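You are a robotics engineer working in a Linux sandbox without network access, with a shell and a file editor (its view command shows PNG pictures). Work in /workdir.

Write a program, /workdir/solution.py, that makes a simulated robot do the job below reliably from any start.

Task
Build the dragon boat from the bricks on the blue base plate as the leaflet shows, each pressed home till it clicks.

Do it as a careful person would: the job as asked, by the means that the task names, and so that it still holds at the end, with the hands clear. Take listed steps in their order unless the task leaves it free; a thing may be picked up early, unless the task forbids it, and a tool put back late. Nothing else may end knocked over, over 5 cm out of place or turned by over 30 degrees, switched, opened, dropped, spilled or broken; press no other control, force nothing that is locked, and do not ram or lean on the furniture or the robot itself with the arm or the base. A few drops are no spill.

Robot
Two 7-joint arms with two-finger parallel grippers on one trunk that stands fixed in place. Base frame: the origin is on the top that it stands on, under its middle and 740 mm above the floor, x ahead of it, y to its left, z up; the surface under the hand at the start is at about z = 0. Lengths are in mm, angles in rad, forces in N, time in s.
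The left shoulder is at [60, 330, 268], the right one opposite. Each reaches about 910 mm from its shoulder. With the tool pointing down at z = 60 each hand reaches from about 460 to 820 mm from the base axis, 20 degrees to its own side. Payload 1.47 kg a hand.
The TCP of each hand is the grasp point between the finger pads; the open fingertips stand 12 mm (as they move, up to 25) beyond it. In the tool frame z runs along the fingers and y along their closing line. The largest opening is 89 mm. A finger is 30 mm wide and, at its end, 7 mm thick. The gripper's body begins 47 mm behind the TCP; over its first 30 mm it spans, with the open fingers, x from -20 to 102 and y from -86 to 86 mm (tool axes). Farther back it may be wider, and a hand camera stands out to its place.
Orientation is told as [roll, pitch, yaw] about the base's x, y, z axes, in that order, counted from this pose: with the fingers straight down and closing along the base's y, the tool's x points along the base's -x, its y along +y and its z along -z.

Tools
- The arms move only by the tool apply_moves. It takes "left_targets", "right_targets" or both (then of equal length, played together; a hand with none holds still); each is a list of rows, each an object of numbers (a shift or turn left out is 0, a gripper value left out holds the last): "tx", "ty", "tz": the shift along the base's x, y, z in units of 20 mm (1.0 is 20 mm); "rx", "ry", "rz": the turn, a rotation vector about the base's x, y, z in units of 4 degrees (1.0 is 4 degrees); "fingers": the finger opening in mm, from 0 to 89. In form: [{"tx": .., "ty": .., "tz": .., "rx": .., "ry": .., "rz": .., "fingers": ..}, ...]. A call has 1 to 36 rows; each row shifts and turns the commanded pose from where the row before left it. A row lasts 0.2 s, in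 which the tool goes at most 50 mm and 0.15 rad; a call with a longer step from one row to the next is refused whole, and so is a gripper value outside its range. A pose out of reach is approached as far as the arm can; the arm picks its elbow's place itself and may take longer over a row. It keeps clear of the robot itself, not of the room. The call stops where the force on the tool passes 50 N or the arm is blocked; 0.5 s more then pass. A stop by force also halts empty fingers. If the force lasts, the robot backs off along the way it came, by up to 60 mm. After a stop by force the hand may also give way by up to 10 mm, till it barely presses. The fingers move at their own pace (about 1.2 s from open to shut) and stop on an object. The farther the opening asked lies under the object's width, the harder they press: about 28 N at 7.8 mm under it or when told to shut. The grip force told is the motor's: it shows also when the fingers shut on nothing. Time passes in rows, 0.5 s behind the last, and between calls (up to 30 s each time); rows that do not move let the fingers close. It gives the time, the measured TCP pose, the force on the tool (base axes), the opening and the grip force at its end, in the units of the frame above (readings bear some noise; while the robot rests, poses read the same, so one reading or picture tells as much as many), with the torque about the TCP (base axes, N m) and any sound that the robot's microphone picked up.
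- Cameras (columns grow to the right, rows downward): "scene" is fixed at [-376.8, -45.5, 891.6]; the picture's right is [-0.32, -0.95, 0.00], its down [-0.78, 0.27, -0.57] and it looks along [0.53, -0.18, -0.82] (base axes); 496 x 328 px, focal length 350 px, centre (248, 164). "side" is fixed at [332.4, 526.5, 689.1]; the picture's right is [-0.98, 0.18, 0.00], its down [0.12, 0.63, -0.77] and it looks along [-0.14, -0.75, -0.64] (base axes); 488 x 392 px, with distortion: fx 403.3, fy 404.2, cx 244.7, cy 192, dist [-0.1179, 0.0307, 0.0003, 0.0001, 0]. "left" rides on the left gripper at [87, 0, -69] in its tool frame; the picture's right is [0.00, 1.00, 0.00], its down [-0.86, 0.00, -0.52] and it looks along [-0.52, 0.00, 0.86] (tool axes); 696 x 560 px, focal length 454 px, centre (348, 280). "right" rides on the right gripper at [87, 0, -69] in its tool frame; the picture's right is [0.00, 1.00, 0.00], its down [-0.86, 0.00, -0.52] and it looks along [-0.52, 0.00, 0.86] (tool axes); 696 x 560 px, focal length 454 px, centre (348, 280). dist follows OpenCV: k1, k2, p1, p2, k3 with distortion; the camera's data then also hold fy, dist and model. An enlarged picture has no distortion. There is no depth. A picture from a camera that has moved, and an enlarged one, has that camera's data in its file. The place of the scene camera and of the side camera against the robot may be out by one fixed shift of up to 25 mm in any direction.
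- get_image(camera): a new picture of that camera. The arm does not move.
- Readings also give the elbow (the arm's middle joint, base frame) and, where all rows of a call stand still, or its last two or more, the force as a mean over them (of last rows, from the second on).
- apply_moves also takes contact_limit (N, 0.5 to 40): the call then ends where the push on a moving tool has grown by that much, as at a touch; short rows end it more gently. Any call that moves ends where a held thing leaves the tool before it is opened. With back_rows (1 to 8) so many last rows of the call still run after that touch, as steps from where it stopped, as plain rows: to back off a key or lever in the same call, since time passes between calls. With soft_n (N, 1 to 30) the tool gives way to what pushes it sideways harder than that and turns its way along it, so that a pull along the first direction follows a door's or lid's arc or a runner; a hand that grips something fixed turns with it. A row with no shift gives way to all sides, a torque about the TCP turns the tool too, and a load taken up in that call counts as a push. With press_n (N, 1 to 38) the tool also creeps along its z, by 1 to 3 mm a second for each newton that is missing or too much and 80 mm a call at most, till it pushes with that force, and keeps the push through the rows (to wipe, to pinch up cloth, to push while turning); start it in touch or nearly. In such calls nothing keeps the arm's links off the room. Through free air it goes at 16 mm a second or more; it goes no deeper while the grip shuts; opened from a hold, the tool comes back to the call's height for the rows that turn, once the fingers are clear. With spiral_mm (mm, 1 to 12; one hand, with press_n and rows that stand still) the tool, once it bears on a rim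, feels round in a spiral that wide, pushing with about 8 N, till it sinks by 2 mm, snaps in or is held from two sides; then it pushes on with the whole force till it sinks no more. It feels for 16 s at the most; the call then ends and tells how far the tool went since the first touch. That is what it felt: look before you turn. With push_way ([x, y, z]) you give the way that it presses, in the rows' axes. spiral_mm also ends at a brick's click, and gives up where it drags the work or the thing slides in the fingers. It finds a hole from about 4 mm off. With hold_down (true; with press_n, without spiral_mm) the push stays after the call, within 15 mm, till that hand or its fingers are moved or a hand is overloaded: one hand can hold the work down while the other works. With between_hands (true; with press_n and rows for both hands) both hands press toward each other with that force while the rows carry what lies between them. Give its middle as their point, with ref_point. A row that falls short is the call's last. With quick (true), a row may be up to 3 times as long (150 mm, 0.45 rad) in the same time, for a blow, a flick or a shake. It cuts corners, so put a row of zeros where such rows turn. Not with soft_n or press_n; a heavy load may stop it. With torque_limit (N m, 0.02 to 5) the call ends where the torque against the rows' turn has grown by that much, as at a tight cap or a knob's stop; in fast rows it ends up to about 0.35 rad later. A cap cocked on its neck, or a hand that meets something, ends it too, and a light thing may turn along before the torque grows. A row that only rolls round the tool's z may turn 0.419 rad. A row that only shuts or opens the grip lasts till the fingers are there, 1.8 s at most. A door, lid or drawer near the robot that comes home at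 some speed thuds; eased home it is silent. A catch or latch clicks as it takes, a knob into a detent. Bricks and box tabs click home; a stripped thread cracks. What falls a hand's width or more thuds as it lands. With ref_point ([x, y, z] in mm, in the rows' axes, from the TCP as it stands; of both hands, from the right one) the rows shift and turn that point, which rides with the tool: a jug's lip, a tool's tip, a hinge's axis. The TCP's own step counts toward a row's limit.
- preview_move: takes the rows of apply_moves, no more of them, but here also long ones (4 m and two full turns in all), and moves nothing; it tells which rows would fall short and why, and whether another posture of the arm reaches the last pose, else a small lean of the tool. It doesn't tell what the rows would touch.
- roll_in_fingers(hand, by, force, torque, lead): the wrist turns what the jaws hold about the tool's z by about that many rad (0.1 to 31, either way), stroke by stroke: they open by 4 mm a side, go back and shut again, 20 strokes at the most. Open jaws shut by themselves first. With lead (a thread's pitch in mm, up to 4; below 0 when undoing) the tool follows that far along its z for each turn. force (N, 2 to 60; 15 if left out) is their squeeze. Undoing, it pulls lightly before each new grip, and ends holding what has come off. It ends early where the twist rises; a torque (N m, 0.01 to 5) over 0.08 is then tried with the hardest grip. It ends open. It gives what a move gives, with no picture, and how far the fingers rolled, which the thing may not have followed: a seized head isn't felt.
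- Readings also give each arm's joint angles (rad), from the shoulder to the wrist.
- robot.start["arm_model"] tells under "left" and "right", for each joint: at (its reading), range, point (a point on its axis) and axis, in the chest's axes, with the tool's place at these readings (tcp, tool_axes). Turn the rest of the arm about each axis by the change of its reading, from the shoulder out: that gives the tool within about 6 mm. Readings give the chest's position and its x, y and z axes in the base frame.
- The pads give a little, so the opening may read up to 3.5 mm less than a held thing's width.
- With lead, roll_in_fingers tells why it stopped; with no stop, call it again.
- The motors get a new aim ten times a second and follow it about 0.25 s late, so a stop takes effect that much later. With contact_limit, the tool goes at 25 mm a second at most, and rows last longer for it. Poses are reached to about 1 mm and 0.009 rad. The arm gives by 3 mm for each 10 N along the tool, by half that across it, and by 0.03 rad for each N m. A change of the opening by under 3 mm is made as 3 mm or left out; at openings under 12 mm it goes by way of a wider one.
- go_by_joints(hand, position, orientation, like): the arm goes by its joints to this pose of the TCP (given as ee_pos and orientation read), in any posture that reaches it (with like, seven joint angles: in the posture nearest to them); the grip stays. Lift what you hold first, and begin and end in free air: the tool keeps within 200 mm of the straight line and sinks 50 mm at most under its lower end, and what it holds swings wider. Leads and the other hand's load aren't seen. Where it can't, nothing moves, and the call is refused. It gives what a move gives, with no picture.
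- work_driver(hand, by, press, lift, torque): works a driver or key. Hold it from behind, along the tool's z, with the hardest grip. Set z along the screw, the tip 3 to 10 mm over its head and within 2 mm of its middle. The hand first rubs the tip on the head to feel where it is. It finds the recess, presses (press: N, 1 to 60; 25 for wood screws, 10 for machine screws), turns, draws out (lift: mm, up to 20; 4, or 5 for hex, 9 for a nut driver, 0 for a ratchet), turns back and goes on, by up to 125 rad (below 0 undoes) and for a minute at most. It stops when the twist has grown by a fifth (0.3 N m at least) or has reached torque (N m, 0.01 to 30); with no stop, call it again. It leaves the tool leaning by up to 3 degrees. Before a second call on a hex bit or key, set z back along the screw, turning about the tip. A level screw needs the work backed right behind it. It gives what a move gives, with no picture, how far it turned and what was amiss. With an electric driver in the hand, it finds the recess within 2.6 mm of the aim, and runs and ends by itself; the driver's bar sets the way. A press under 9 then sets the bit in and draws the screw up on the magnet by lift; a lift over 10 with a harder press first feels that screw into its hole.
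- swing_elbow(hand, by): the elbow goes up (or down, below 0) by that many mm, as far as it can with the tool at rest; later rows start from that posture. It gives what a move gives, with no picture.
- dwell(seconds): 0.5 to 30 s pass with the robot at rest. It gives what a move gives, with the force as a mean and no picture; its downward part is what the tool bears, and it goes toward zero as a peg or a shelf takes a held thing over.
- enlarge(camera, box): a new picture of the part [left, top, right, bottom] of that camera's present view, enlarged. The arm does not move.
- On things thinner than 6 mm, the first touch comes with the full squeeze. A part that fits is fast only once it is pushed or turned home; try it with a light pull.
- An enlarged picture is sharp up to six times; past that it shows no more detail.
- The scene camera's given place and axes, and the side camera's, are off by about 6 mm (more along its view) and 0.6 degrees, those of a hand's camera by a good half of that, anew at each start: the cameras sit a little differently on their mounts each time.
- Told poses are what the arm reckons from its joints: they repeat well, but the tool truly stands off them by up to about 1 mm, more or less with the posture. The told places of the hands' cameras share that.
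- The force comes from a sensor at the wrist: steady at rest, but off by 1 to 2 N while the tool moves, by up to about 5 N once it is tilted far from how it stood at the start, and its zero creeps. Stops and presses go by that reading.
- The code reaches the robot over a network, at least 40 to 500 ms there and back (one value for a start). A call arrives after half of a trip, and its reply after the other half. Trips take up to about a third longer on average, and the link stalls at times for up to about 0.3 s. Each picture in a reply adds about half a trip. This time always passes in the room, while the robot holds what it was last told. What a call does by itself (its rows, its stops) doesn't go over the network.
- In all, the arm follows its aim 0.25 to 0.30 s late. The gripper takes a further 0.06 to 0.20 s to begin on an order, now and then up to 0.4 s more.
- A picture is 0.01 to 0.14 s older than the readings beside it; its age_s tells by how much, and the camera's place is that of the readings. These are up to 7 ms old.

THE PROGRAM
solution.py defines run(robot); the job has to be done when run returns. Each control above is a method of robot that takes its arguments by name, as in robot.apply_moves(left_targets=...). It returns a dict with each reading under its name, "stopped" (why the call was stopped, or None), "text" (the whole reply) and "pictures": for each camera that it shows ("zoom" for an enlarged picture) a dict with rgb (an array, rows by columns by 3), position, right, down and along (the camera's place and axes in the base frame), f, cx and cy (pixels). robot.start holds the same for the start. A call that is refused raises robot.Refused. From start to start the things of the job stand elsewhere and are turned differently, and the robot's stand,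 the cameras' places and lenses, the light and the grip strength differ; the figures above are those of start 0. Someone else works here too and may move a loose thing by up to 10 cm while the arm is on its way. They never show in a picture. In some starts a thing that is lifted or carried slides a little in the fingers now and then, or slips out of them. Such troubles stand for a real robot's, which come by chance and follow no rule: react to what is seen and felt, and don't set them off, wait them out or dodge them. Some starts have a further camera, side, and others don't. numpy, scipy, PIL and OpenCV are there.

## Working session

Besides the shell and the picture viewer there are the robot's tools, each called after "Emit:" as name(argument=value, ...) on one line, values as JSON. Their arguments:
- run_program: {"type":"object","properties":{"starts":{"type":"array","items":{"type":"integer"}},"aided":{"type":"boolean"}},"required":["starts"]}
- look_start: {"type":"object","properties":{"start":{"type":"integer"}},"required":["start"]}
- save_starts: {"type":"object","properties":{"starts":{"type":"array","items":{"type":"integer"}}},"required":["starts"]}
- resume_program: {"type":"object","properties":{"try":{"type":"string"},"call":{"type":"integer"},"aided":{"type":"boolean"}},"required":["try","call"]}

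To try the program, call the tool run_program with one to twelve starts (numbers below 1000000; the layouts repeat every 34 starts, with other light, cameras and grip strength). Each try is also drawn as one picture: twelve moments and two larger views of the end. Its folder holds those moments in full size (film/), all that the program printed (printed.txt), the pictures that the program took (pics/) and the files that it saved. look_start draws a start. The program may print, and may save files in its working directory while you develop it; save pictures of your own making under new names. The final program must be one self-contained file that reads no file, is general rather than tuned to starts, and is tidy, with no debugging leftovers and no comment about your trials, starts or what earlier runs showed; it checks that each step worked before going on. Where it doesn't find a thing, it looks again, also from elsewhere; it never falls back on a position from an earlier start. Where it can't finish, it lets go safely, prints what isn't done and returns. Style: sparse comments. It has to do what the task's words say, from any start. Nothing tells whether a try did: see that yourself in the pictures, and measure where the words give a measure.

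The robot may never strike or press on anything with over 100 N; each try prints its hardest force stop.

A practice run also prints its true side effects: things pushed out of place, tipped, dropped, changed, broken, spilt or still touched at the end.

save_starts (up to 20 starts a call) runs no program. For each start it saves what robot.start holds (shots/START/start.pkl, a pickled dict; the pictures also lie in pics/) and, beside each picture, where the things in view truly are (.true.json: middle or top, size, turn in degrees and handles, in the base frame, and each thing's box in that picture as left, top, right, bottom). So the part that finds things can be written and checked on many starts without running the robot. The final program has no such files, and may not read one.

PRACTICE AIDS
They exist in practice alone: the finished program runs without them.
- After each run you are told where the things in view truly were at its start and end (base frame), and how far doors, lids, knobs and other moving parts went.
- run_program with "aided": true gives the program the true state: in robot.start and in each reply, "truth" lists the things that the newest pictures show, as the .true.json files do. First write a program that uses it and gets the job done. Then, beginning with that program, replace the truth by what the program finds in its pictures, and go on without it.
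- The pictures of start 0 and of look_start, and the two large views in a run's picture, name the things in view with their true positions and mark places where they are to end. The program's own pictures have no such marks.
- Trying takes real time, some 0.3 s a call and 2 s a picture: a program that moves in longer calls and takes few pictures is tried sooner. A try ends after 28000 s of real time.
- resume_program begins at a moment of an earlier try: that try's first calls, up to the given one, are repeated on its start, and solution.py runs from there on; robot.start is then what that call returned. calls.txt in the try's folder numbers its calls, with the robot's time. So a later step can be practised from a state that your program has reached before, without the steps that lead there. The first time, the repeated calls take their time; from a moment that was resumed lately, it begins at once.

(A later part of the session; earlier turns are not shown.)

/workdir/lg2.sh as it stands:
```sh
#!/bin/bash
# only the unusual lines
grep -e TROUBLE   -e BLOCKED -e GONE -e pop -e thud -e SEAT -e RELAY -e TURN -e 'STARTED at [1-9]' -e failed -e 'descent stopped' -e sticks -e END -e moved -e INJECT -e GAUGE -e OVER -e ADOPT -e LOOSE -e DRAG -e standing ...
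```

Emit:
run_program(starts=[171,172,174,175,176,178,179,180,181,182,183,184])

```text
start 171: the program ran to its end; ended at 1045 s after 813 calls; force stops 0; side effects: none; picture: runs/044_start171/film.png
truly, at the start (base frame, mm): blue base plate middle [303.0, 55.0, 5.0], turned -90.0 degrees; red two-by-four brick middle [282.0, 280.0, 12.0], turned 103.0 degrees; red two-by-four brick middle [335.0, 424.0, 12.0], turned 73.0 degrees; red two-by-three brick middle [297.0, -148.0, 12.0], turned 86.0 degrees; red two-by-three brick middle [336.0, 529.0, 12.0], turned -140.0 degrees; yellow round brick middle [329.0, 190.0, 12.0], turned 140.0 degrees; brown one-by-six brick middle [206.0, 106.0, 12.0], turned -118.0 degrees; brown one-by-six brick middle [162.0, 202.0, 12.0], turned 1.0 degrees; green two-by-two sloped brick middle [110.0, -127.0, 12.0], turned 155.0 degrees; green two-by-two brick middle [483.0, -159.0, 12.0], turned -93.0 degrees; green two-by-three brick middle [190.0, -19.0, 12.0], turned 118.0 degrees; orange two-by-two sloped brick middle [208.0, -190.0, 12.0], turned 33.0 degrees; white round brick middle [277.0, 500.0, 12.0], turned -123.0 degrees; white round brick middle [355.0, 341.0, 12.0], turned 36.0 degrees; leaflet middle [571.0, 144.0, 133.0], turned -89.0 degrees
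truly, at the end (base frame, mm): blue base plate middle [294.0, 54.0, 5.0], turned -90.0 degrees; red two-by-four brick middle [294.0, 22.0, 18.0], turned 90.0 degrees; red two-by-four brick middle [294.0, 86.0, 18.0], turned 90.0 degrees; red two-by-three brick middle [294.0, 126.0, 37.0], turned 90.0 degrees; red two-by-three brick middle [294.0, -2.0, 37.0], turned -90.0 degrees; yellow round brick middle [294.0, 54.0, 37.0], turned -180.0 degrees; brown one-by-six brick middle [294.0, 94.0, 37.0], turned 0.0 degrees; brown one-by-six brick middle [294.0, 30.0, 37.0], turned 0.0 degrees; green two-by-two sloped brick middle [294.0, 134.0, 57.0], turned -90.0 degrees; green two-by-two brick middle [294.0, -10.0, 57.0], turned -90.0 degrees; green two-by-three brick middle [294.0, -18.0, 76.0], turned -90.0 degrees; orange two-by-two sloped brick middle [294.0, 6.0, 95.0], turned 90.0 degrees; white round brick middle [302.0, -18.0, 95.0], turned 112.0 degrees; white round brick middle [286.0, -18.0, 95.0], turned -12.0 degrees
After 2 bricks: the fingers did not get the brick.
After 11 bricks: the white round brick is not in its place.
After 12 bricks: the brick slipped out of the fingers.
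The dragon boat is built: all bricks have clicked home.

start 172: the program ran to its end; ended at 1232 s after 881 calls; force stops 0; side effects: none; picture: runs/044_start172/film.png
truly, at the start (base frame, mm): blue base plate middle [327.0, -247.0, 5.0], turned -131.0 degrees; red two-by-four brick middle [203.0, -17.0, 12.0], turned 180.0 degrees; red two-by-four brick middle [-16.0, 176.0, 12.0], turned 127.0 degrees; red two-by-three brick middle [665.0, -440.0, 12.0], turned 38.0 degrees; red two-by-three brick middle [-44.0, -171.0, 12.0], turned -53.0 degrees; yellow round brick middle [517.0, -631.0, 12.0], turned 75.0 degrees; brown one-by-six brick middle [299.0, -59.0, 12.0], turned 136.0 degrees; brown one-by-six brick middle [246.0, -134.0, 12.0], turned 17.0 degrees; green two-by-two sloped brick middle [512.0, -492.0, 12.0], turned -24.0 degrees; green two-by-two brick middle [486.0, -202.0, 12.0], turned 131.0 degrees; green two-by-three brick middle [528.0, -338.0, 12.0], turned 115.0 degrees; orange two-by-two sloped brick middle [384.0, -340.0, 12.0], turned 63.0 degrees; white round brick middle [33.0, -102.0, 12.0], turned -141.0 degrees; white round brick middle [159.0, -286.0, 12.0], turned 83.0 degrees; leaflet middle [511.0, -8.0, 133.0], turned -50.0 degrees
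truly, at the end (base frame, mm): blue base plate middle [317.0, -245.0, 5.0], turned -132.0 degrees; red two-by-four brick middle [296.0, -269.0, 18.0], turned 48.0 degrees; red two-by-four brick middle [338.0, -221.0, 18.0], turned -131.0 degrees; red two-by-three brick middle [269.0, -299.0, 37.0], turned -132.0 degrees; red two-by-three brick middle [354.0, -203.0, 37.0], turned -132.0 degrees; yellow round brick middle [317.0, -245.0, 37.0], turned -41.0 degrees; brown one-by-six brick middle [333.0, -227.0, 37.0], turned 139.0 degrees; brown one-by-six brick middle [291.0, -275.0, 37.0], turned -41.0 degrees; green two-by-two sloped brick middle [264.0, -305.0, 56.0], turned 49.0 degrees; green two-by-two brick middle [360.0, -197.0, 57.0], turned 138.0 degrees; green two-by-three brick middle [365.0, -191.0, 76.0], turned 49.0 degrees; orange two-by-two sloped brick middle [349.0, -209.0, 95.0], turned -131.0 degrees; white round brick middle [371.0, -196.0, 95.0], turned -155.0 degrees; white round brick middle [359.0, -185.0, 95.0], turned -34.0 degrees
After 4 bricks: the brick slipped out of the fingers.
After 5 bricks: the brick slipped out of the fingers.
The dragon boat is built: all bricks have clicked home.

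start 174: the program ran to its end; ended at 1096 s after 767 calls; force stops 0; side effects: none; picture: runs/044_start174/film.png
truly, at the start (base frame, mm): blue base plate middle [328.0, 37.0, 5.0], turned -125.0 degrees; red two-by-four brick middle [377.0, 406.0, 12.0], turned 173.0 degrees; red two-by-four brick middle [379.0, 285.0, 12.0], turned -33.0 degrees; red two-by-three brick middle [243.0, -142.0, 12.0], turned 82.0 degrees; red two-by-three brick middle [298.0, 196.0, 12.0], turned -101.0 degrees; yellow round brick middle [69.0, 50.0, 12.0], turned 169.0 degrees; brown one-by-six brick middle [219.0, -261.0, 12.0], turned 133.0 degrees; brown one-by-six brick middle [210.0, 278.0, 12.0], turned -71.0 degrees; green two-by-two sloped brick middle [401.0, -116.0, 12.0], turned 100.0 degrees; green two-by-two brick middle [315.0, -206.0, 12.0], turned 34.0 degrees; green two-by-three brick middle [85.0, -113.0, 12.0], turned 175.0 degrees; orange two-by-two sloped brick middle [44.0, -167.0, 12.0], turned -162.0 degrees; white round brick middle [215.0, 356.0, 12.0], turned 157.0 degrees; white round brick middle [251.0, 192.0, 12.0], turned 28.0 degrees; leaflet middle [546.0, 35.0, 133.0], turned -93.0 degrees
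truly, at the end (base frame, mm): blue base plate middle [318.0, 35.0, 5.0], turned -126.0 degrees; red two-by-four brick middle [299.0, 9.0, 18.0], turned 54.0 degrees; red two-by-four brick middle [336.0, 61.0, 18.0], turned -126.0 degrees; red two-by-three brick middle [360.0, 93.0, 37.0], turned -126.0 degrees; red two-by-three brick middle [285.0, -11.0, 37.0], turned 54.0 degrees; yellow round brick middle [318.0, 35.0, 37.0], turned -126.0 degrees; brown one-by-six brick middle [341.0, 67.0, 37.0], turned 144.0 degrees; brown one-by-six brick middle [304.0, 15.0, 37.0], turned 144.0 degrees; green two-by-two sloped brick middle [365.0, 100.0, 56.0], turned -126.0 degrees; green two-by-two brick middle [280.0, -18.0, 57.0], turned 144.0 degrees; green two-by-three brick middle [276.0, -24.0, 76.0], turned -126.0 degrees; orange two-by-two sloped brick middle [289.0, -5.0, 95.0], turned 54.0 degrees; white round brick middle [282.0, -29.0, 95.0], turned -152.0 degrees; white round brick middle [269.0, -20.0, 95.0], turned -33.0 degrees
The dragon boat is built: all bricks have clicked home.

start 175: the program ran to its end; ended at 918 s after 740 calls; force stops 0; side effects: none; picture: runs/044_start175/film.png
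truly, at the start (base frame, mm): blue base plate middle [289.0, 0.0, 5.0], turned -97.0 degrees; red two-by-four brick middle [185.0, 454.0, 12.0], turned -119.0 degrees; red two-by-four brick middle [381.0, 610.0, 12.0], turned -100.0 degrees; red two-by-three brick middle [360.0, 170.0, 12.0], turned -61.0 degrees; red two-by-three brick middle [113.0, 535.0, 12.0], turned -94.0 degrees; yellow round brick middle [57.0, -92.0, 12.0], turned -109.0 degrees; brown one-by-six brick middle [224.0, -313.0, 12.0], turned 159.0 degrees; brown one-by-six brick middle [237.0, 252.0, 12.0], turned -74.0 degrees; green two-by-two sloped brick middle [393.0, -68.0, 12.0], turned -161.0 degrees; green two-by-two brick middle [221.0, -237.0, 12.0], turned 12.0 degrees; green two-by-three brick middle [206.0, -155.0, 12.0], turned 110.0 degrees; orange two-by-two sloped brick middle [153.0, 20.0, 12.0], turned 136.0 degrees; white round brick middle [289.0, 267.0, 12.0], turned 96.0 degrees; white round brick middle [205.0, 542.0, 12.0], turned -151.0 degrees; leaflet middle [547.0, 125.0, 133.0], turned -92.0 degrees
truly, at the end (base frame, mm): blue base plate middle [278.0, 3.0, 5.0], turned -96.0 degrees; red two-by-four brick middle [281.0, 35.0, 18.0], turned 84.0 degrees; red two-by-four brick middle [275.0, -29.0, 18.0], turned 84.0 degrees; red two-by-three brick middle [271.0, -68.0, 37.0], turned -96.0 degrees; red two-by-three brick middle [284.0, 59.0, 37.0], turned 84.0 degrees; yellow round brick middle [278.0, 3.0, 37.0], turned 84.0 degrees; brown one-by-six brick middle [281.0, 27.0, 37.0], turned -6.0 degrees; brown one-by-six brick middle [274.0, -37.0, 37.0], turned -6.0 degrees; green two-by-two sloped brick middle [270.0, -76.0, 57.0], turned 84.0 degrees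; green two-by-two brick middle [285.0, 67.0, 57.0], turned 84.0 degrees; green two-by-three brick middle [285.0, 75.0, 76.0], turned -96.0 degrees; orange two-by-two sloped brick middle [283.0, 51.0, 95.0], turned -96.0 degrees; white round brick middle [293.0, 74.0, 95.0], turned -117.0 degrees; white round brick middle [277.0, 76.0, 95.0], turned -88.0 degrees
The dragon boat is built: all bricks have clicked home.

start 176: the program ran to its end; ended at 954 s after 776 calls; force stops 0; side effects: none; picture: runs/044_start176/film.png
truly, at the start (base frame, mm): blue base plate middle [287.0, 25.0, 5.0], turned -89.0 degrees; red two-by-four brick middle [134.0, 100.0, 12.0], turned -145.0 degrees; red two-by-four brick middle [273.0, 251.0, 12.0], turned -100.0 degrees; red two-by-three brick middle [319.0, -152.0, 12.0], turned 121.0 degrees; red two-by-three brick middle [175.0, 408.0, 12.0], turned 84.0 degrees; yellow round brick middle [352.0, -251.0, 12.0], turned -23.0 degrees; brown one-by-six brick middle [153.0, -155.0, 12.0], turned -54.0 degrees; brown one-by-six brick middle [244.0, 183.0, 12.0], turned -1.0 degrees; green two-by-two sloped brick middle [325.0, -322.0, 12.0], turned 135.0 degrees; green two-by-two brick middle [226.0, -302.0, 12.0], turned 128.0 degrees; green two-by-three brick middle [232.0, -199.0, 12.0], turned -18.0 degrees; orange two-by-two sloped brick middle [177.0, -422.0, 12.0], turned -153.0 degrees; white round brick middle [334.0, 191.0, 12.0], turned -92.0 degrees; white round brick middle [199.0, 145.0, 12.0], turned -84.0 degrees; leaflet middle [537.0, -17.0, 133.0], turned -89.0 degrees
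truly, at the end (base frame, mm): blue base plate middle [280.0, 24.0, 5.0], turned -88.0 degrees; red two-by-four brick middle [279.0, 56.0, 18.0], turned -88.0 degrees; red two-by-four brick middle [281.0, -8.0, 18.0], turned -88.0 degrees; red two-by-three brick middle [278.0, 96.0, 37.0], turned -88.0 degrees; red two-by-three brick middle [281.0, -32.0, 37.0], turned 92.0 degrees; yellow round brick middle [280.0, 24.0, 37.0], turned 2.0 degrees; brown one-by-six brick middle [280.0, 0.0, 37.0], turned -178.0 degrees; brown one-by-six brick middle [279.0, 64.0, 37.0], turned 2.0 degrees; green two-by-two sloped brick middle [278.0, 104.0, 56.0], turned -89.0 degrees; green two-by-two brick middle [281.0, -40.0, 57.0], turned -179.0 degrees; green two-by-three brick middle [282.0, -48.0, 76.0], turned 91.0 degrees; orange two-by-two sloped brick middle [281.0, -24.0, 95.0], turned 92.0 degrees; white round brick middle [274.0, -48.0, 95.0], turned -10.0 degrees; white round brick middle [290.0, -48.0, 95.0], turned -90.0 degrees
After 11 bricks: the brick slipped out of the fingers.
The dragon boat is built: all bricks have clicked home.

start 178: the program ran to its end; ended at 1287 s after 882 calls; force stops 0; side effects: none; picture: runs/044_start178/film.png
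truly, at the start (base frame, mm): blue base plate middle [355.0, -21.0, 5.0], turned 126.0 degrees; red two-by-four brick middle [352.0, 209.0, 12.0], turned 152.0 degrees; red two-by-four brick middle [114.0, 236.0, 12.0], turned -146.0 degrees; red two-by-three brick middle [526.0, -333.0, 12.0], turned -178.0 degrees; red two-by-three brick middle [182.0, 157.0, 12.0], turned 70.0 degrees; yellow round brick middle [208.0, -283.0, 12.0], turned -158.0 degrees; brown one-by-six brick middle [268.0, -528.0, 12.0], turned -143.0 degrees; brown one-by-six brick middle [122.0, -46.0, 12.0], turned -10.0 degrees; green two-by-two sloped brick middle [213.0, -407.0, 12.0], turned 68.0 degrees; green two-by-two brick middle [218.0, -82.0, 12.0], turned 127.0 degrees; green two-by-three brick middle [274.0, -275.0, 12.0], turned -61.0 degrees; orange two-by-two sloped brick middle [157.0, 6.0, 12.0], turned -78.0 degrees; white round brick middle [392.0, 136.0, 12.0], turned -82.0 degrees; white round brick middle [222.0, 257.0, 12.0], turned -21.0 degrees; leaflet middle [586.0, -58.0, 133.0], turned -90.0 degrees
truly, at the end (base frame, mm): blue base plate middle [341.0, -27.0, 5.0], turned 127.0 degrees; red two-by-four brick middle [361.0, -53.0, 18.0], turned 127.0 degrees; red two-by-four brick middle [322.0, -2.0, 18.0], turned 127.0 degrees; red two-by-three brick middle [385.0, -84.0, 37.0], turned -53.0 degrees; red two-by-three brick middle [307.0, 17.0, 37.0], turned 127.0 degrees; yellow round brick middle [341.0, -27.0, 37.0], turned 127.0 degrees; brown one-by-six brick middle [365.0, -59.0, 37.0], turned 37.0 degrees; brown one-by-six brick middle [327.0, -8.0, 37.0], turned -143.0 degrees; green two-by-two sloped brick middle [390.0, -91.0, 57.0],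 turned 127.0 degrees; green two-by-two brick middle [302.0, 24.0, 57.0], turned 127.0 degrees; green two-by-three brick middle [297.0, 30.0, 76.0], turned -53.0 degrees; orange two-by-two sloped brick middle [312.0, 11.0, 95.0], turned -53.0 degrees; white round brick middle [303.0, 35.0, 95.0], turned 73.0 degrees; white round brick middle [291.0, 25.0, 95.0], turned 141.0 degrees
After 8 bricks: a brick underneath came loose.
The dragon boat is built: all bricks have clicked home.

start 179: the program ran to its end; ended at 1209 s after 874 calls; force stops 0; side effects: none; picture: runs/044_start179/film.png
truly, at the start (base frame, mm): blue base plate middle [319.0, 118.0, 5.0], turned 94.0 degrees; red two-by-four brick middle [272.0, 375.0, 12.0], turned -112.0 degrees; red two-by-four brick middle [22.0, 473.0, 12.0], turned 86.0 degrees; red two-by-three brick middle [98.0, 61.0, 12.0], turned 110.0 degrees; red two-by-three brick middle [185.0, 292.0, 12.0], turned -113.0 degrees; yellow round brick middle [192.0, 218.0, 12.0], turned 139.0 degrees; brown one-by-six brick middle [177.0, -242.0, 12.0], turned 151.0 degrees; brown one-by-six brick middle [399.0, 179.0, 12.0], turned -92.0 degrees; green two-by-two sloped brick middle [106.0, -53.0, 12.0], turned 162.0 degrees; green two-by-two brick middle [195.0, -37.0, 12.0], turned -126.0 degrees; green two-by-three brick middle [276.0, -231.0, 12.0], turned -50.0 degrees; orange two-by-two sloped brick middle [346.0, -88.0, 12.0], turned 133.0 degrees; white round brick middle [373.0, 343.0, 12.0], turned 119.0 degrees; white round brick middle [243.0, 615.0, 12.0], turned -117.0 degrees; leaflet middle [555.0, 71.0, 133.0], turned -84.0 degrees
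truly, at the end (base frame, mm): blue base plate middle [308.0, 110.0, 5.0], turned 94.0 degrees; red two-by-four brick middle [306.0, 141.0, 18.0], turned 94.0 degrees; red two-by-four brick middle [310.0, 78.0, 18.0], turned -86.0 degrees; red two-by-three brick middle [304.0, 181.0, 37.0], turned 94.0 degrees; red two-by-three brick middle [312.0, 54.0, 37.0], turned 94.0 degrees; yellow round brick middle [308.0, 109.0, 37.0], turned 94.0 degrees; brown one-by-six brick middle [310.0, 86.0, 37.0], turned 4.0 degrees; brown one-by-six brick middle [306.0, 149.0, 37.0], turned 4.0 degrees; green two-by-two sloped brick middle [303.0, 190.0, 56.0], turned -86.0 degrees; green two-by-two brick middle [312.0, 45.0, 56.0], turned -176.0 degrees; green two-by-three brick middle [313.0, 37.0, 76.0], turned 94.0 degrees; orange two-by-two sloped brick middle [311.0, 61.0, 95.0], turned 93.0 degrees; white round brick middle [305.0, 37.0, 95.0], turned 55.0 degrees; white round brick middle [321.0, 38.0, 95.0], turned 22.0 degrees
After 12 bricks: the brick is not as it was seen before.
After 12 bricks: the brick is not as it was seen before.
The dragon boat is built: all bricks have clicked home.

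start 180: the program ran to its end; ended at 1244 s after 909 calls; force stops 0; side effects: none; picture: runs/044_start180/film.png
truly, at the start (base frame, mm): blue base plate middle [263.0, 217.0, 5.0], turned -124.0 degrees; red two-by-four brick middle [308.0, 426.0, 12.0], turned -27.0 degrees; red two-by-four brick middle [173.0, 378.0, 12.0], turned 162.0 degrees; red two-by-three brick middle [258.0, -193.0, 12.0], turned -83.0 degrees; red two-by-three brick middle [199.0, 532.0, 12.0], turned -172.0 degrees; yellow round brick middle [401.0, -244.0, 12.0], turned -123.0 degrees; brown one-by-six brick middle [86.0, -88.0, 12.0], turned -140.0 degrees; brown one-by-six brick middle [307.0, 585.0, 12.0], turned 92.0 degrees; green two-by-two sloped brick middle [183.0, -72.0, 12.0], turned -67.0 degrees; green two-by-two brick middle [357.0, -126.0, 12.0], turned -82.0 degrees; green two-by-three brick middle [201.0, 47.0, 12.0], turned 2.0 degrees; orange two-by-two sloped brick middle [130.0, 230.0, 12.0], turned -128.0 degrees; white round brick middle [125.0, 676.0, 12.0], turned 150.0 degrees; white round brick middle [59.0, 438.0, 12.0], turned -39.0 degrees; leaflet middle [513.0, 289.0, 133.0], turned -87.0 degrees
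truly, at the end (base frame, mm): blue base plate middle [253.0, 218.0, 5.0], turned -126.0 degrees; red two-by-four brick middle [235.0, 192.0, 18.0], turned -126.0 degrees; red two-by-four brick middle [272.0, 244.0, 18.0], turned -126.0 degrees; red two-by-three brick middle [211.0, 160.0, 37.0], turned -126.0 degrees; red two-by-three brick middle [286.0, 263.0, 37.0], turned 54.0 degrees; yellow round brick middle [253.0, 218.0, 37.0], turned 54.0 degrees; brown one-by-six brick middle [268.0, 238.0, 37.0], turned 144.0 degrees; brown one-by-six brick middle [230.0, 186.0, 37.0], turned -36.0 degrees; green two-by-two sloped brick middle [206.0, 153.0, 56.0], turned 54.0 degrees; green two-by-two brick middle [291.0, 270.0, 57.0], turned 54.0 degrees; green two-by-three brick middle [296.0, 276.0, 76.0], turned 54.0 degrees; orange two-by-two sloped brick middle [282.0, 257.0, 95.0], turned -126.0 degrees; white round brick middle [302.0, 272.0, 95.0], turned 72.0 degrees; white round brick middle [289.0, 281.0, 95.0], turned -86.0 degrees
After 8 bricks: the fingers did not get the brick.
After 10 bricks: the brick can't be gripped where it lay.
After 12 bricks: the brick slipped out of the fingers.
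The dragon boat is built: all bricks have clicked home.

start 181: the program ran to its end; ended at 1000 s after 749 calls; force stops 0; side effects: none; picture: runs/044_start181/film.png
truly, at the start (base frame, mm): blue base plate middle [337.0, 30.0, 5.0], turned -54.0 degrees; red two-by-four brick middle [166.0, 456.0, 12.0], turned -112.0 degrees; red two-by-four brick middle [326.0, 428.0, 12.0], turned -74.0 degrees; red two-by-three brick middle [213.0, 193.0, 12.0], turned 65.0 degrees; red two-by-three brick middle [428.0, 363.0, 12.0], turned -86.0 degrees; yellow round brick middle [277.0, 198.0, 12.0], turned -45.0 degrees; brown one-by-six brick middle [342.0, 256.0, 12.0], turned -2.0 degrees; brown one-by-six brick middle [350.0, 545.0, 12.0], turned 10.0 degrees; green two-by-two sloped brick middle [436.0, -154.0, 12.0], turned 7.0 degrees; green two-by-two brick middle [207.0, 122.0, 12.0], turned 96.0 degrees; green two-by-three brick middle [292.0, -223.0, 12.0], turned 5.0 degrees; orange two-by-two sloped brick middle [383.0, 190.0, 12.0], turned -119.0 degrees; white round brick middle [238.0, 327.0, 12.0], turned -60.0 degrees; white round brick middle [165.0, 536.0, 12.0], turned -39.0 degrees; leaflet middle [584.0, 250.0, 133.0], turned -90.0 degrees
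truly, at the end (base frame, mm): blue base plate middle [333.0, 27.0, 5.0], turned -54.0 degrees; red two-by-four brick middle [315.0, 53.0, 18.0], turned 126.0 degrees; red two-by-four brick middle [352.0, 1.0, 18.0], turned -54.0 degrees; red two-by-three brick middle [300.0, 72.0, 37.0], turned 126.0 degrees; red two-by-three brick middle [376.0, -31.0, 37.0], turned -54.0 degrees; yellow round brick middle [333.0, 27.0, 37.0], turned 36.0 degrees; brown one-by-six brick middle [319.0, 47.0, 37.0], turned 36.0 degrees; brown one-by-six brick middle [357.0, -5.0, 37.0], turned 36.0 degrees; green two-by-two sloped brick middle [381.0, -38.0, 56.0], turned 126.0 degrees; green two-by-two brick middle [296.0, 79.0, 57.0], turned 36.0 degrees; green two-by-three brick middle [291.0, 85.0, 76.0], turned -54.0 degrees; orange two-by-two sloped brick middle [305.0, 66.0, 95.0], turned -54.0 degrees; white round brick middle [284.0, 81.0, 95.0], turned -52.0 degrees; white round brick middle [297.0, 90.0, 95.0], turned 4.0 degrees
After 8 bricks: the fingers did not get the brick.
The dragon boat is built: all bricks have clicked home.

start 182: the program ran to its end; ended at 1149 s after 903 calls; force stops 0; side effects: none; picture: runs/044_start182/film.png
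truly, at the start (base frame, mm): blue base plate middle [455.0, 166.0, 5.0], turned 58.0 degrees; red two-by-four brick middle [523.0, 515.0, 12.0], turned -11.0 degrees; red two-by-four brick middle [620.0, 332.0, 12.0], turned 162.0 degrees; red two-by-three brick middle [207.0, -116.0, 12.0], turned 54.0 degrees; red two-by-three brick middle [326.0, 222.0, 12.0], turned 103.0 degrees; yellow round brick middle [326.0, 61.0, 12.0], turned -118.0 degrees; brown one-by-six brick middle [167.0, -3.0, 12.0], turned 110.0 degrees; brown one-by-six brick middle [509.0, 325.0, 12.0], turned 114.0 degrees; green two-by-two sloped brick middle [130.0, -119.0, 12.0], turned 42.0 degrees; green two-by-two brick middle [21.0, 84.0, 12.0], turned -60.0 degrees; green two-by-three brick middle [256.0, 166.0, 12.0], turned 21.0 degrees; orange two-by-two sloped brick middle [149.0, 115.0, 12.0], turned -168.0 degrees; white round brick middle [491.0, 439.0, 12.0], turned -51.0 degrees; white round brick middle [582.0, 424.0, 12.0], turned 137.0 degrees; leaflet middle [590.0, -24.0, 133.0], turned -135.0 degrees
truly, at the end (base frame, mm): blue base plate middle [434.0, 165.0, 5.0], turned 57.0 degrees; red two-by-four brick middle [451.0, 192.0, 18.0], turned -123.0 degrees; red two-by-four brick middle [417.0, 138.0, 18.0], turned 57.0 degrees; red two-by-three brick middle [464.0, 213.0, 37.0], turned -123.0 degrees; red two-by-three brick middle [395.0, 105.0, 37.0], turned 57.0 degrees; yellow round brick middle [434.0, 165.0, 37.0], turned -122.0 degrees; brown one-by-six brick middle [447.0, 186.0, 37.0], turned -33.0 degrees; brown one-by-six brick middle [413.0, 132.0, 37.0], turned 148.0 degrees; green two-by-two sloped brick middle [391.0, 98.0, 57.0], turned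 57.0 degrees; green two-by-two brick middle [468.0, 220.0, 57.0], turned -123.0 degrees; green two-by-three brick middle [473.0, 226.0, 76.0], turned -123.0 degrees; orange two-by-two sloped brick middle [460.0, 206.0, 95.0], turned -123.0 degrees; white round brick middle [466.0, 231.0, 95.0], turned 122.0 degrees; white round brick middle [479.0, 222.0, 95.0], turned -78.0 degrees
After 12 bricks: the fingers did not get the brick.
The dragon boat is built: all bricks have clicked home.

start 183: the program ran to its end; ended at 1082 s after 822 calls; force stops 0; side effects: none; picture: runs/044_start183/film.png
truly, at the start (base frame, mm): blue base plate middle [304.0, 142.0, 5.0], turned 83.0 degrees; red two-by-four brick middle [196.0, -18.0, 12.0], turned 12.0 degrees; red two-by-four brick middle [202.0, 467.0, 12.0], turned 24.0 degrees; red two-by-three brick middle [357.0, -182.0, 12.0], turned 139.0 degrees; red two-by-three brick middle [402.0, -87.0, 12.0], turned 89.0 degrees; yellow round brick middle [520.0, -284.0, 12.0], turned -162.0 degrees; brown one-by-six brick middle [182.0, -256.0, 12.0], turned 155.0 degrees; brown one-by-six brick middle [356.0, 319.0, 12.0], turned -40.0 degrees; green two-by-two sloped brick middle [315.0, -56.0, 12.0], turned -7.0 degrees; green two-by-two brick middle [291.0, -344.0, 12.0], turned -171.0 degrees; green two-by-three brick middle [154.0, -378.0, 12.0], turned 120.0 degrees; orange two-by-two sloped brick middle [255.0, -121.0, 12.0], turned 52.0 degrees; white round brick middle [188.0, 343.0, 12.0], turned 85.0 degrees; white round brick middle [406.0, 236.0, 12.0], turned -122.0 degrees; leaflet middle [568.0, 13.0, 133.0], turned -95.0 degrees
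truly, at the end (base frame, mm): blue base plate middle [298.0, 140.0, 5.0], turned 83.0 degrees; red two-by-four brick middle [302.0, 172.0, 18.0], turned 83.0 degrees; red two-by-four brick middle [294.0, 109.0, 18.0], turned -97.0 degrees; red two-by-three brick middle [307.0, 212.0, 37.0], turned 83.0 degrees; red two-by-three brick middle [291.0, 85.0, 37.0], turned 83.0 degrees; yellow round brick middle [298.0, 140.0, 37.0], turned -7.0 degrees; brown one-by-six brick middle [295.0, 117.0, 37.0], turned 173.0 degrees; brown one-by-six brick middle [303.0, 180.0, 37.0], turned 173.0 degrees; green two-by-two sloped brick middle [308.0, 220.0, 56.0], turned -97.0 degrees; green two-by-two brick middle [290.0, 77.0, 57.0], turned -7.0 degrees; green two-by-three brick middle [289.0, 68.0, 76.0], turned -97.0 degrees; orange two-by-two sloped brick middle [292.0, 92.0, 95.0], turned 83.0 degrees; white round brick middle [297.0, 67.0, 95.0], turned -100.0 degrees; white round brick middle [281.0, 69.0, 95.0], turned 178.0 degrees
After 5 bricks: the fingers did not get the brick.
The dragon boat is built: all bricks have clicked home.

start 184: the program ran to its end; ended at 1679 s after 788 calls; force stops 0; side effects: none; picture: runs/044_start184/film.png
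truly, at the start (base frame, mm): blue base plate middle [259.0, 80.0, 5.0], turned 2.0 degrees; red two-by-four brick middle [268.0, 463.0, 12.0], turned -91.0 degrees; red two-by-four brick middle [418.0, 433.0, 12.0], turned -150.0 degrees; red two-by-three brick middle [29.0, 94.0, 12.0], turned 166.0 degrees; red two-by-three brick middle [98.0, 200.0, 12.0], turned 124.0 degrees; yellow round brick middle [463.0, -213.0, 12.0], turned -108.0 degrees; brown one-by-six brick middle [156.0, -198.0, 12.0], turned -63.0 degrees; brown one-by-six brick middle [364.0, 539.0, 12.0], turned 0.0 degrees; green two-by-two sloped brick middle [202.0, -40.0, 12.0], turned 154.0 degrees; green two-by-two brick middle [285.0, -190.0, 12.0], turned 163.0 degrees; green two-by-three brick middle [243.0, -257.0, 12.0], turned 14.0 degrees; orange two-by-two sloped brick middle [401.0, 285.0, 12.0], turned 77.0 degrees; white round brick middle [288.0, 294.0, 12.0], turned 87.0 degrees; white round brick middle [245.0, 251.0, 12.0], turned 143.0 degrees; leaflet middle [546.0, 57.0, 133.0], turned -89.0 degrees
truly, at the end (base frame, mm): blue base plate middle [252.0, 81.0, 5.0], turned 1.0 degrees; red two-by-four brick middle [284.0, 81.0, 18.0], turned -179.0 degrees; red two-by-four brick middle [220.0, 80.0, 18.0], turned -179.0 degrees; red two-by-three brick middle [308.0, 81.0, 37.0], turned -179.0 degrees; red two-by-three brick middle [180.0, 79.0, 37.0], turned -179.0 degrees; yellow round brick middle [252.0, 81.0, 37.0], turned -179.0 degrees; brown one-by-six brick middle [276.0, 81.0, 37.0], turned 91.0 degrees; brown one-by-six brick middle [212.0, 80.0, 37.0], turned -89.0 degrees; green two-by-two sloped brick middle [242.0, 45.0, 17.0], turned 91.0 degrees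; green two-by-two brick middle [285.0, -190.0, 12.0], turned 163.0 degrees; green two-by-three brick middle [243.0, -257.0, 12.0], turned 14.0 degrees; orange two-by-two sloped brick middle [401.0, 285.0, 12.0], turned 77.0 degrees; white round brick middle [288.0, 294.0, 12.0], turned 87.0 degrees; white round brick middle [245.0, 251.0, 12.0], turned 143.0 degrees
After 3 bricks: the robot refused a move: it found no way there; nothing moved.
After 7 bricks: the brick slipped out of the fingers.
After 7 bricks: the brick can't be gripped where it lay.
After 7 bricks: the brick can't be gripped where it lay.
After 7 bricks: the brick can't be gripped where it lay.
After 7 bricks: the brick can't be gripped where it lay.
After 7 bricks: the brick can't be gripped where it lay.
After 7 bricks: the brick can't be gripped where it lay.
After 7 bricks: the brick can't be gripped where it lay.
After 7 bricks: the brick can't be gripped where it lay.
After 7 bricks: the brick can't be gripped where it lay.
After 7 bricks: the brick can't be gripped where it lay.
After 7 bricks: the brick can't be gripped where it lay.
After 7 bricks: the brick can't be gripped where it lay.
After 7 bricks: the brick can't be gripped where it lay.
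After 7 bricks: the brick is not as it was seen before.
After 7 bricks: the brick is not as it was seen before.
After 7 bricks: the brick can't be gripped where it lay.
After 7 bricks: the brick can't be gripped where it lay.
After 7 bricks: the brick is not as it was seen before.
After 7 bricks: the brick is not as it was seen before.
Not finished. Not set in: green slope, green two-by-two, green two-by-three, orange slope, white round, white round. Set in but not clicked home: 0.
```

```bash
cd /workdir; cp solution.py sol_044.py; for s in 171 172 176 180 184; do echo "=== $s"; grep -B7 -A0 -e 'slipped' runs/044_start$s/log.txt | grep -v kept | tr -s ' ' | cut -c1-190; done
```

```text
=== 171
 go left [-0.68 -0.46 -0. 2.84 -0. 0.77 -2.63]
 fits white round t0 z10 19 a0.99; white round t0 z10 16 a0.97; white round t180 z12 6 a0.62;
brick [-2. -0.18 0.14 0. 0. 6.88] 0.99
 ! left apply_moves t=794 [] stopped in row 7 (left hand): the force on the tool changed by as much as was asked; the commanded pose now li [279. 510. 44.2] 11.20
stud touch [-0.08 -0.03 -0.03 -0.23 -0. 0.11] [ 0.2 -0.1 0.8]
grip 9.40 27.7
 ! left apply_moves t=798 ['heard: thud'] stopped in row 4 (left hand): the held thing left the tool; the commanded pose is now the measured one [279.5 509.8 119.9] 0.00
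TROUBLE the brick slipped out of the fingers
=== 172
 go right [-0.58 0.4 0. 1.89 -0. 0.85 -1.88]
 fits yellow round t0 z9 29 a0.89; yellow round t0 z9 25 a0.90; yellow round t0 z9 25 a0.90;
brick [-1.48 0.57 -0.34 0. 0. -0.01] 0.89
grip 31.60 27.3
load [-0.57 0.06 -0.14 0.11 -0.1 -0.03] 0.75 31.60
 go right [ 0.3 -0.55 0. 2.83 0. 0.86 2.57]
 ! right go_by_joints t=338 ['heard: thud'] stopped (right hand): the held thing left the tool; the commanded pose is now the measured one [ 472.6 -387.7 152.9] 0.00
TROUBLE the brick slipped out of the fingers
--
 fits brown one-by-six t0 z10 37 a0.86; brown one-by-six t0 z10 32 a0.87; brown one-by-six t180 z14 1 a0.38;
brick [0.36 0.17 0.07 0. 0. 0.31] 0.86
grip 15.50 27.8
LOAD [ 0.97 -0.03 -1.57 -0.25 -0.34 -0.07] 0.10 14.40
 go left [ 1.17 0.89 0. 1. 0.01 1.26 -2.69]
 ! left go_by_joints t=426 [] stopped (left hand): the held thing left the tool; the commanded pose is now the measured one [272.8 -34.4 107.6] 0.00
TROUBLE the brick slipped out of the fingers
=== 176
 go right [ 1.07 0.52 0. 1.67 -0. 0.95 -2.19]
 fits white round t0 z9 17 a0.94; white round t0 z10 15 a0.93; white round t180 z12 6 a0.59;
brick [ 3.31 2.44 -0.17 0. 0. -0. ] 0.94
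 ! right apply_moves t=643 [] stopped in row 7 (right hand): the force on the tool changed by as much as was asked; the commanded pose now l [346.9 192.6 44.6] 11.20
stud touch [-0.47 0.34 -0.76 0. 0. -0.06] [0.4 0.2 0.7]
grip 9.70 28.7
 ! right apply_moves t=646 [] stopped in row 4 (right hand): the held thing left the tool; the commanded pose is now the measured one [345.9 191.9 120. ] 0.00
TROUBLE the brick slipped out of the fingers
=== 180
 go left [-1.61 -0.27 -0. 2.77 0. 1.24 0. ]
 fits white round t0 z10 17 a0.97; white round t0 z10 15 a0.96; white round t90 z8 -1 a0.28;
brick [2.59 0.18 0.62 0. 0. 2.29] 0.97
grip 15.60 25.9
load [ 1.51 0.03 -0.99 0.05 -1.85 0.04] 0.92 15.60
 go left [1.06 0.54 0. 1.67 0.01 1.53 0.01]
 ! left go_by_joints t=960 ['heard: thud'] stopped (left hand): the held thing left the tool; the commanded pose is now the measured one [303.3 -50.1 176.1] 0.00
TROUBLE the brick slipped out of the fingers
=== 184
 go right [ 1.11 -0.27 0. 2.73 0. 0.68 1.56]
 fits green slope t0 z9 25 a0.88; green slope t0 z9 22 a0.89; green two-by-three t0 z9 10 a0.59;
brick [ 1.92 0.24 -0.37 0. 0. -0.23] 0.88
grip 31.70 27.8
LOAD [-0.14 0.02 2.78 0.08 -0.1 0.17] 0.68 31.70
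 go right [ 1.31 -0.06 0. 2.33 -0. 0.87 -1.85]
 ! right go_by_joints t=755 ['heard: thud'] stopped (right hand): the held thing left the tool; the commanded pose is now the measured one [230.7 23.4 180.4] 0.00
TROUBLE the brick slipped out of the fingers
```

```bash
cd /workdir && for s in 171 172 174 175 176 178 179 180 181 182 183; do echo "=== $s"; W=110 ./lg2.sh runs/044_start$s/log.txt | grep -v -e OVER -e standing -e END -e dump| uniq -c | sed 's/^ *//' | head -24; done
```

```text
=== 171
1 TROUBLE the fingers did not get the brick
1 SEAT brown one-by-six 1
1 SEAT green slope 1
1  ! left apply_moves t=727 ['heard: pop'] [290.3 -30.8 127.2] 9.40
1 SEAT white round 1
1 TROUBLE the white round brick is not in its place
1 ADOPT white round [0.24 0.89 1.79]
1 SEAT white round 1
1  ! left apply_moves t=798 ['heard: thud'] stopped in row 4 (left hand): the held thing left the tool; the comm
1 TROUBLE the brick slipped out of the fingers
1 TURN white round left 12.51 15.80 [ 199.41 525.42 25.89 -7.45 -116.79 -4.56] [373.89 578.15 45.52 170.01 45.55
1  ! left apply_moves t=990 ['heard: pop'] [294.6 -2.2 130.7] 0.00
1 GAUGE - - .39/.40 - - -.04/-.04 - .14/.21 - - - - -
1 GAUGE - - - - -.03/-.01 .09/.14 .09/.15 - - - - - -
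1 GAUGE - - - - - - - - - - -.01/-.00 - -
1 GAUGE - - .03/.05 - - .01/.07 - -.00/.05 - - - - -
1 GAUGE - - - - .05/.09 .11/.13 .02/.10 - - - - - -
1 GAUGE - - - - - - -.02/-.00 - - -.05/-.03 -.02/-.00 - -
=== 172
1 REFUSED the robot refused a move: it found no way there; nothing moved [ 2.6 -1.51 -0.18 3.11 -0.33 1.14 -0.65
1  ! right go_by_joints t=338 ['heard: thud'] stopped (right hand): the held thing left the tool; the commanded 
2 TROUBLE the brick slipped out of the fingers
1 TURN brown one-by-six right 29.22 23.40 [275.43 -49.25 31.1 65.26 150.4 -9.86] [ 376.23 -564.07 79.64 -0. -107
1 TURN brown one-by-six right 7.51 15.80 [ 353.3 -585.29 79.05 -80.56 -80.54 -61.24] [ 380. -577.55 44.49 -168.5
1 SEAT brown one-by-six 1
1 SEAT green slope 1
1 RELAY right 22.61 inf [ 14.11 -0. 31.4 -171.96 0. 53.19]
1 GAUGE - - .62/.63 - - .32/.33 - .45/.54 - - - - -
1 GAUGE - - - - .03/.11 .01/.03 .07/.13 - - - - - -
1 GAUGE - - - - - - - - - - .03/.05 - -
1 GAUGE - - -.00/.03 - - .05/.07 - -.05/-.03 - - - - -
1 GAUGE - - - - .09/.19 -.12/-.11 -.07/.00 - - - - - -
1 GAUGE - - - - - - -.20/-.11 - - -.11/-.06 -.15/-.11 - -
=== 174
1 SEAT brown one-by-six 1
1 SEAT green slope 1
1 RELAY right 6.59 inf [ 0. 4.96 30.87 121.25 121.25 -12.17]
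1 GAUGE - - .68/.69 - - .00/.01 - -.18/.30 - - - - -
1 GAUGE - - - - -.00/.02 -.09/-.05 .23/.25 - - - - - -
1 GAUGE - - - - - - - - - - -.01/-.00 - -
1 GAUGE - - -.01/.02 - - -.12/-.09 - -.33/.11 - - - - -
1 GAUGE - - - - .16/.22 -.14/-.14 -.09/-.06 - - - - - -
1 GAUGE - - - - - - -.16/-.12 - - -.07/-.04 -.17/-.12 - -
=== 175
1 STARTED at 1
1 SEAT green slope 1
1 GAUGE - - - - - .20/.21 - .57/.68 - - - - -
1 GAUGE - - - - -.02/.02 .07/.12 .15/.21 - - - - - -
1 GAUGE - - - - - - - - - - .01/.02 - -
1 GAUGE - - -.05/-.05 - - -.02/.02 - .03/.09 - - - - -
1 GAUGE - - - - -.05/.03 -.05/-.03 .01/.05 - - - - - -
1 GAUGE - - - - - - -.00/.03 - - -.03/-.01 -.02/.01 - -
=== 176
1 SEAT green slope 1
1 TROUBLE the brick slipped out of the fingers
1 TURN white round left 12.80 15.80 [358.7 248.24 27.89 -98.17 150.87 0. ] [ 147.44 -111.28 40.09 -30. -111.96 -
1 GAUGE - - - - - -.04/-.04 - .08/.16 - - - - -
1 GAUGE - - - - -.06/-.01 .10/.11 .09/.12 - - - - - -
1 GAUGE - - - - - - - - - - .06/.07 - -
1 GAUGE - - .04/.06 - - -.02/.02 - -.06/.02 - - - - -
1 GAUGE - - - - .10/.15 .13/.16 -.14/-.13 - - - - - -
1 GAUGE - - - - - - .05/.11 - - .06/.09 .09/.12 - -
=== 178
1 RELAY left 15.16 inf [ -0. -17.29 27.1 -114.69 114.69 23.25]
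1  ! right apply_moves t=469 ['heard: pop, click'] [349. -77.2 57.7] 15.60
1 enter failed
1 SEAT brown one-by-six 1
1 SEAT green slope 1
1  ! left apply_moves t=674 ['heard: pop'] [217.1 -81.7 31.6] 31.60
1 TROUBLE a brick underneath came loose
3 SEAT red two-by-three 1
1 STARTED at 1
1 GAUGE - - .45/.46 - - .09/.10 - .19/.27 - - - - -
1 GAUGE - - - - .00/.10 .19/.23 .08/.14 - - - - - -
1 GAUGE - - - - - - - - - - -.04/-.04 - -
1 GAUGE - - .10/.13 - - .05/.07 - -.05/.05 - - - - -
1 GAUGE - - - - .04/.11 -.03/-.02 .01/.01 - - - - - -
1 GAUGE - - - - - - -.16/-.14 - - -.10/-.06 -.04/-.03 - -
=== 179
1 RELAY right 13.50 inf [ -0. -17.24 28.16 -98.39 -98.39 -44.53]
1 SEAT green slope 1
1  ! left apply_moves t=600 ['heard: pop'] [317.1 199.9 52.7] 49.10
1  ! left apply_moves t=603 ['heard: pop, click'] [316.9 200. 53.8] 48.40
1 SEAT red two-by-three 1
1  ! right apply_moves t=632 ['heard: pop, click'] [314.2 163.1 74.1] 0.00
1 SEAT red two-by-three 1
1 SEAT green slope 1
2 TROUBLE the brick is not as it was seen before
1  ! right apply_moves t=1140 ['heard: pop'] [312.4 55. 131.6] 0.00
1 SEAT orange slope 1
1 GAUGE - - .70/.71 - - -.03/.00 - -.17/.16 - - - - -
1 GAUGE - - - - .01/.06 .10/.11 .22/.23 - - - - - -
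1 GAUGE - - - - - - - - - - -.03/.01 - -
1 GAUGE - - .07/.09 - - -.07/-.04 - -.28/.12 - - - - -
1 GAUGE - - - - .27/.35 -.03/-.03 .07/.10 - - - - - -
1 GAUGE - - - - - - -.17/-.12 - - -.19/-.11 -.15/-.08 - -
=== 180
1 REFUSED the robot refused a move: it found no way there; nothing moved [-0.55 -0.34 0.59 2.75 -0. 1.24 2.81] [
1 SEAT red two-by-four 1
1 SEAT green slope 1
1  ! left apply_moves t=587 ['heard: click, pop'] [213.4 146.8 52.8] 46.30
1 SEAT red two-by-three 1
1 TROUBLE the fingers did not get the brick
1 DRAG orange slope left 9.59 [-33.33 -49.89 0. ] [ 135.59 237.68 50.16 19.03 -144.56 5.89]
1 TROUBLE the brick can't be gripped where it lay
1 RELAY left 12.59 inf [ 13.87 0. 31.05 -0. -145.62 -0. ]
1 RELAY left 21.62 inf [ 0. 14.11 31.4 107.68 107.68 -33.31]
1  ! left go_by_joints t=960 ['heard: thud'] stopped (left hand): the held thing left the tool; the commanded po
1 TROUBLE the brick slipped out of the fingers
1 TURN white round right 31.46 15.80 [167. 13.38 27.87 179.98 2.65 -0. ] [286.64 34.1 39.88 46.59 173.87 -0. ] (
1 TURN white round right 12.27 15.80 [ 302.13 24.81 25.89 -30.6 -113.84 -18.76] [292.65 45.31 45.52 150.09 86.65
1 GAUGE - - - - - .06/.09 - -.20/-.01 - - - - -
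1 GAUGE - - - - .14/.15 .12/.13 .14/.16 - - - - - -
1 GAUGE - - .06/.07 - - .02/.02 - -.09/.01 - - - - -
1 GAUGE - - - - .01/.03 .13/.15 -.05/.02 - - - - - -
1 GAUGE - - - - - - .11/.16 - - -.02/.00 .08/.13 - -
=== 181
1 SEAT green slope 1
1 TROUBLE the fingers did not get the brick
1 GAUGE - - - - - -.15/-.14 - .03/.20 - - - - -
1 GAUGE - - - - -.00/.06 .16/.20 .10/.12 - - - - - -
1 GAUGE - - - - - - - - - - .06/.07 - -
1 GAUGE - - .08/.10 - - -.15/-.10 - -.32/-.04 - - - - -
1 GAUGE - - - - -.01/.01 -.05/-.03 .07/.10 - - - - - -
1 GAUGE - - - - - - .06/.08 - - .04/.09 -.13/-.10 - -
=== 182
2 SEAT brown one-by-six 1
1 SEAT green slope 1
1  ! left apply_moves t=591 ['heard: pop'] [406.9 91.2 52.5] 46.20
1 SEAT red two-by-three 2
1 SEAT red two-by-three 1
1 SEAT green slope 1
1 TROUBLE the fingers did not get the brick
1 GAUGE - - - - - .05/.06 - -.05/-.00 - - - - -
1 GAUGE - - - - .05/.10 -.17/-.17 .05/.09 - - - - - -
1 GAUGE - - -.08/-.07 - - .08/.09 - -.03/-.01 - - - - -
1 GAUGE - - - - -.07/-.02 -.02/.00 -.12/-.09 - - - .04/.10 - -
1 GAUGE - - - - - - -.03/-.01 - - -.05/-.01 .04/.04 - -
=== 183
1 REFUSED the robot refused a move: it found no way there; nothing moved [ 0.11 0.15 -0.01 2.23 0. 0.76 1.36] [ 
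1 TROUBLE the fingers did not get the brick
1 SEAT brown one-by-six 1
1 SEAT green slope 1
1 RELAY right 22.54 inf [-23.37 0. 31.05 0. 145.62 0. ]
1 RELAY left 10.25 inf [ -0. -14.11 31.4 -107.68 -107.68 -33.31]
1  ! right apply_moves t=1034 ['heard: pop'] [291.5 83.4 132.1] 0.00
1 GAUGE - - - - - -.17/-.16 - .01/.08 - - - - -
1 GAUGE - - - - -.03/.02 .08/.12 .11/.12 - - - - - -
1 GAUGE - - - - - - - - - - .06/.07 - -
1 GAUGE - - .16/.19 - - -.03/-.01 - -.24/-.01 - - - - -
1 GAUGE - - - - .09/.09 -.03/.00 -.05/-.04 - - - - - -
1 GAUGE - - - - - - -.28/-.25 - - .05/.06 -.00/.02 - -
```

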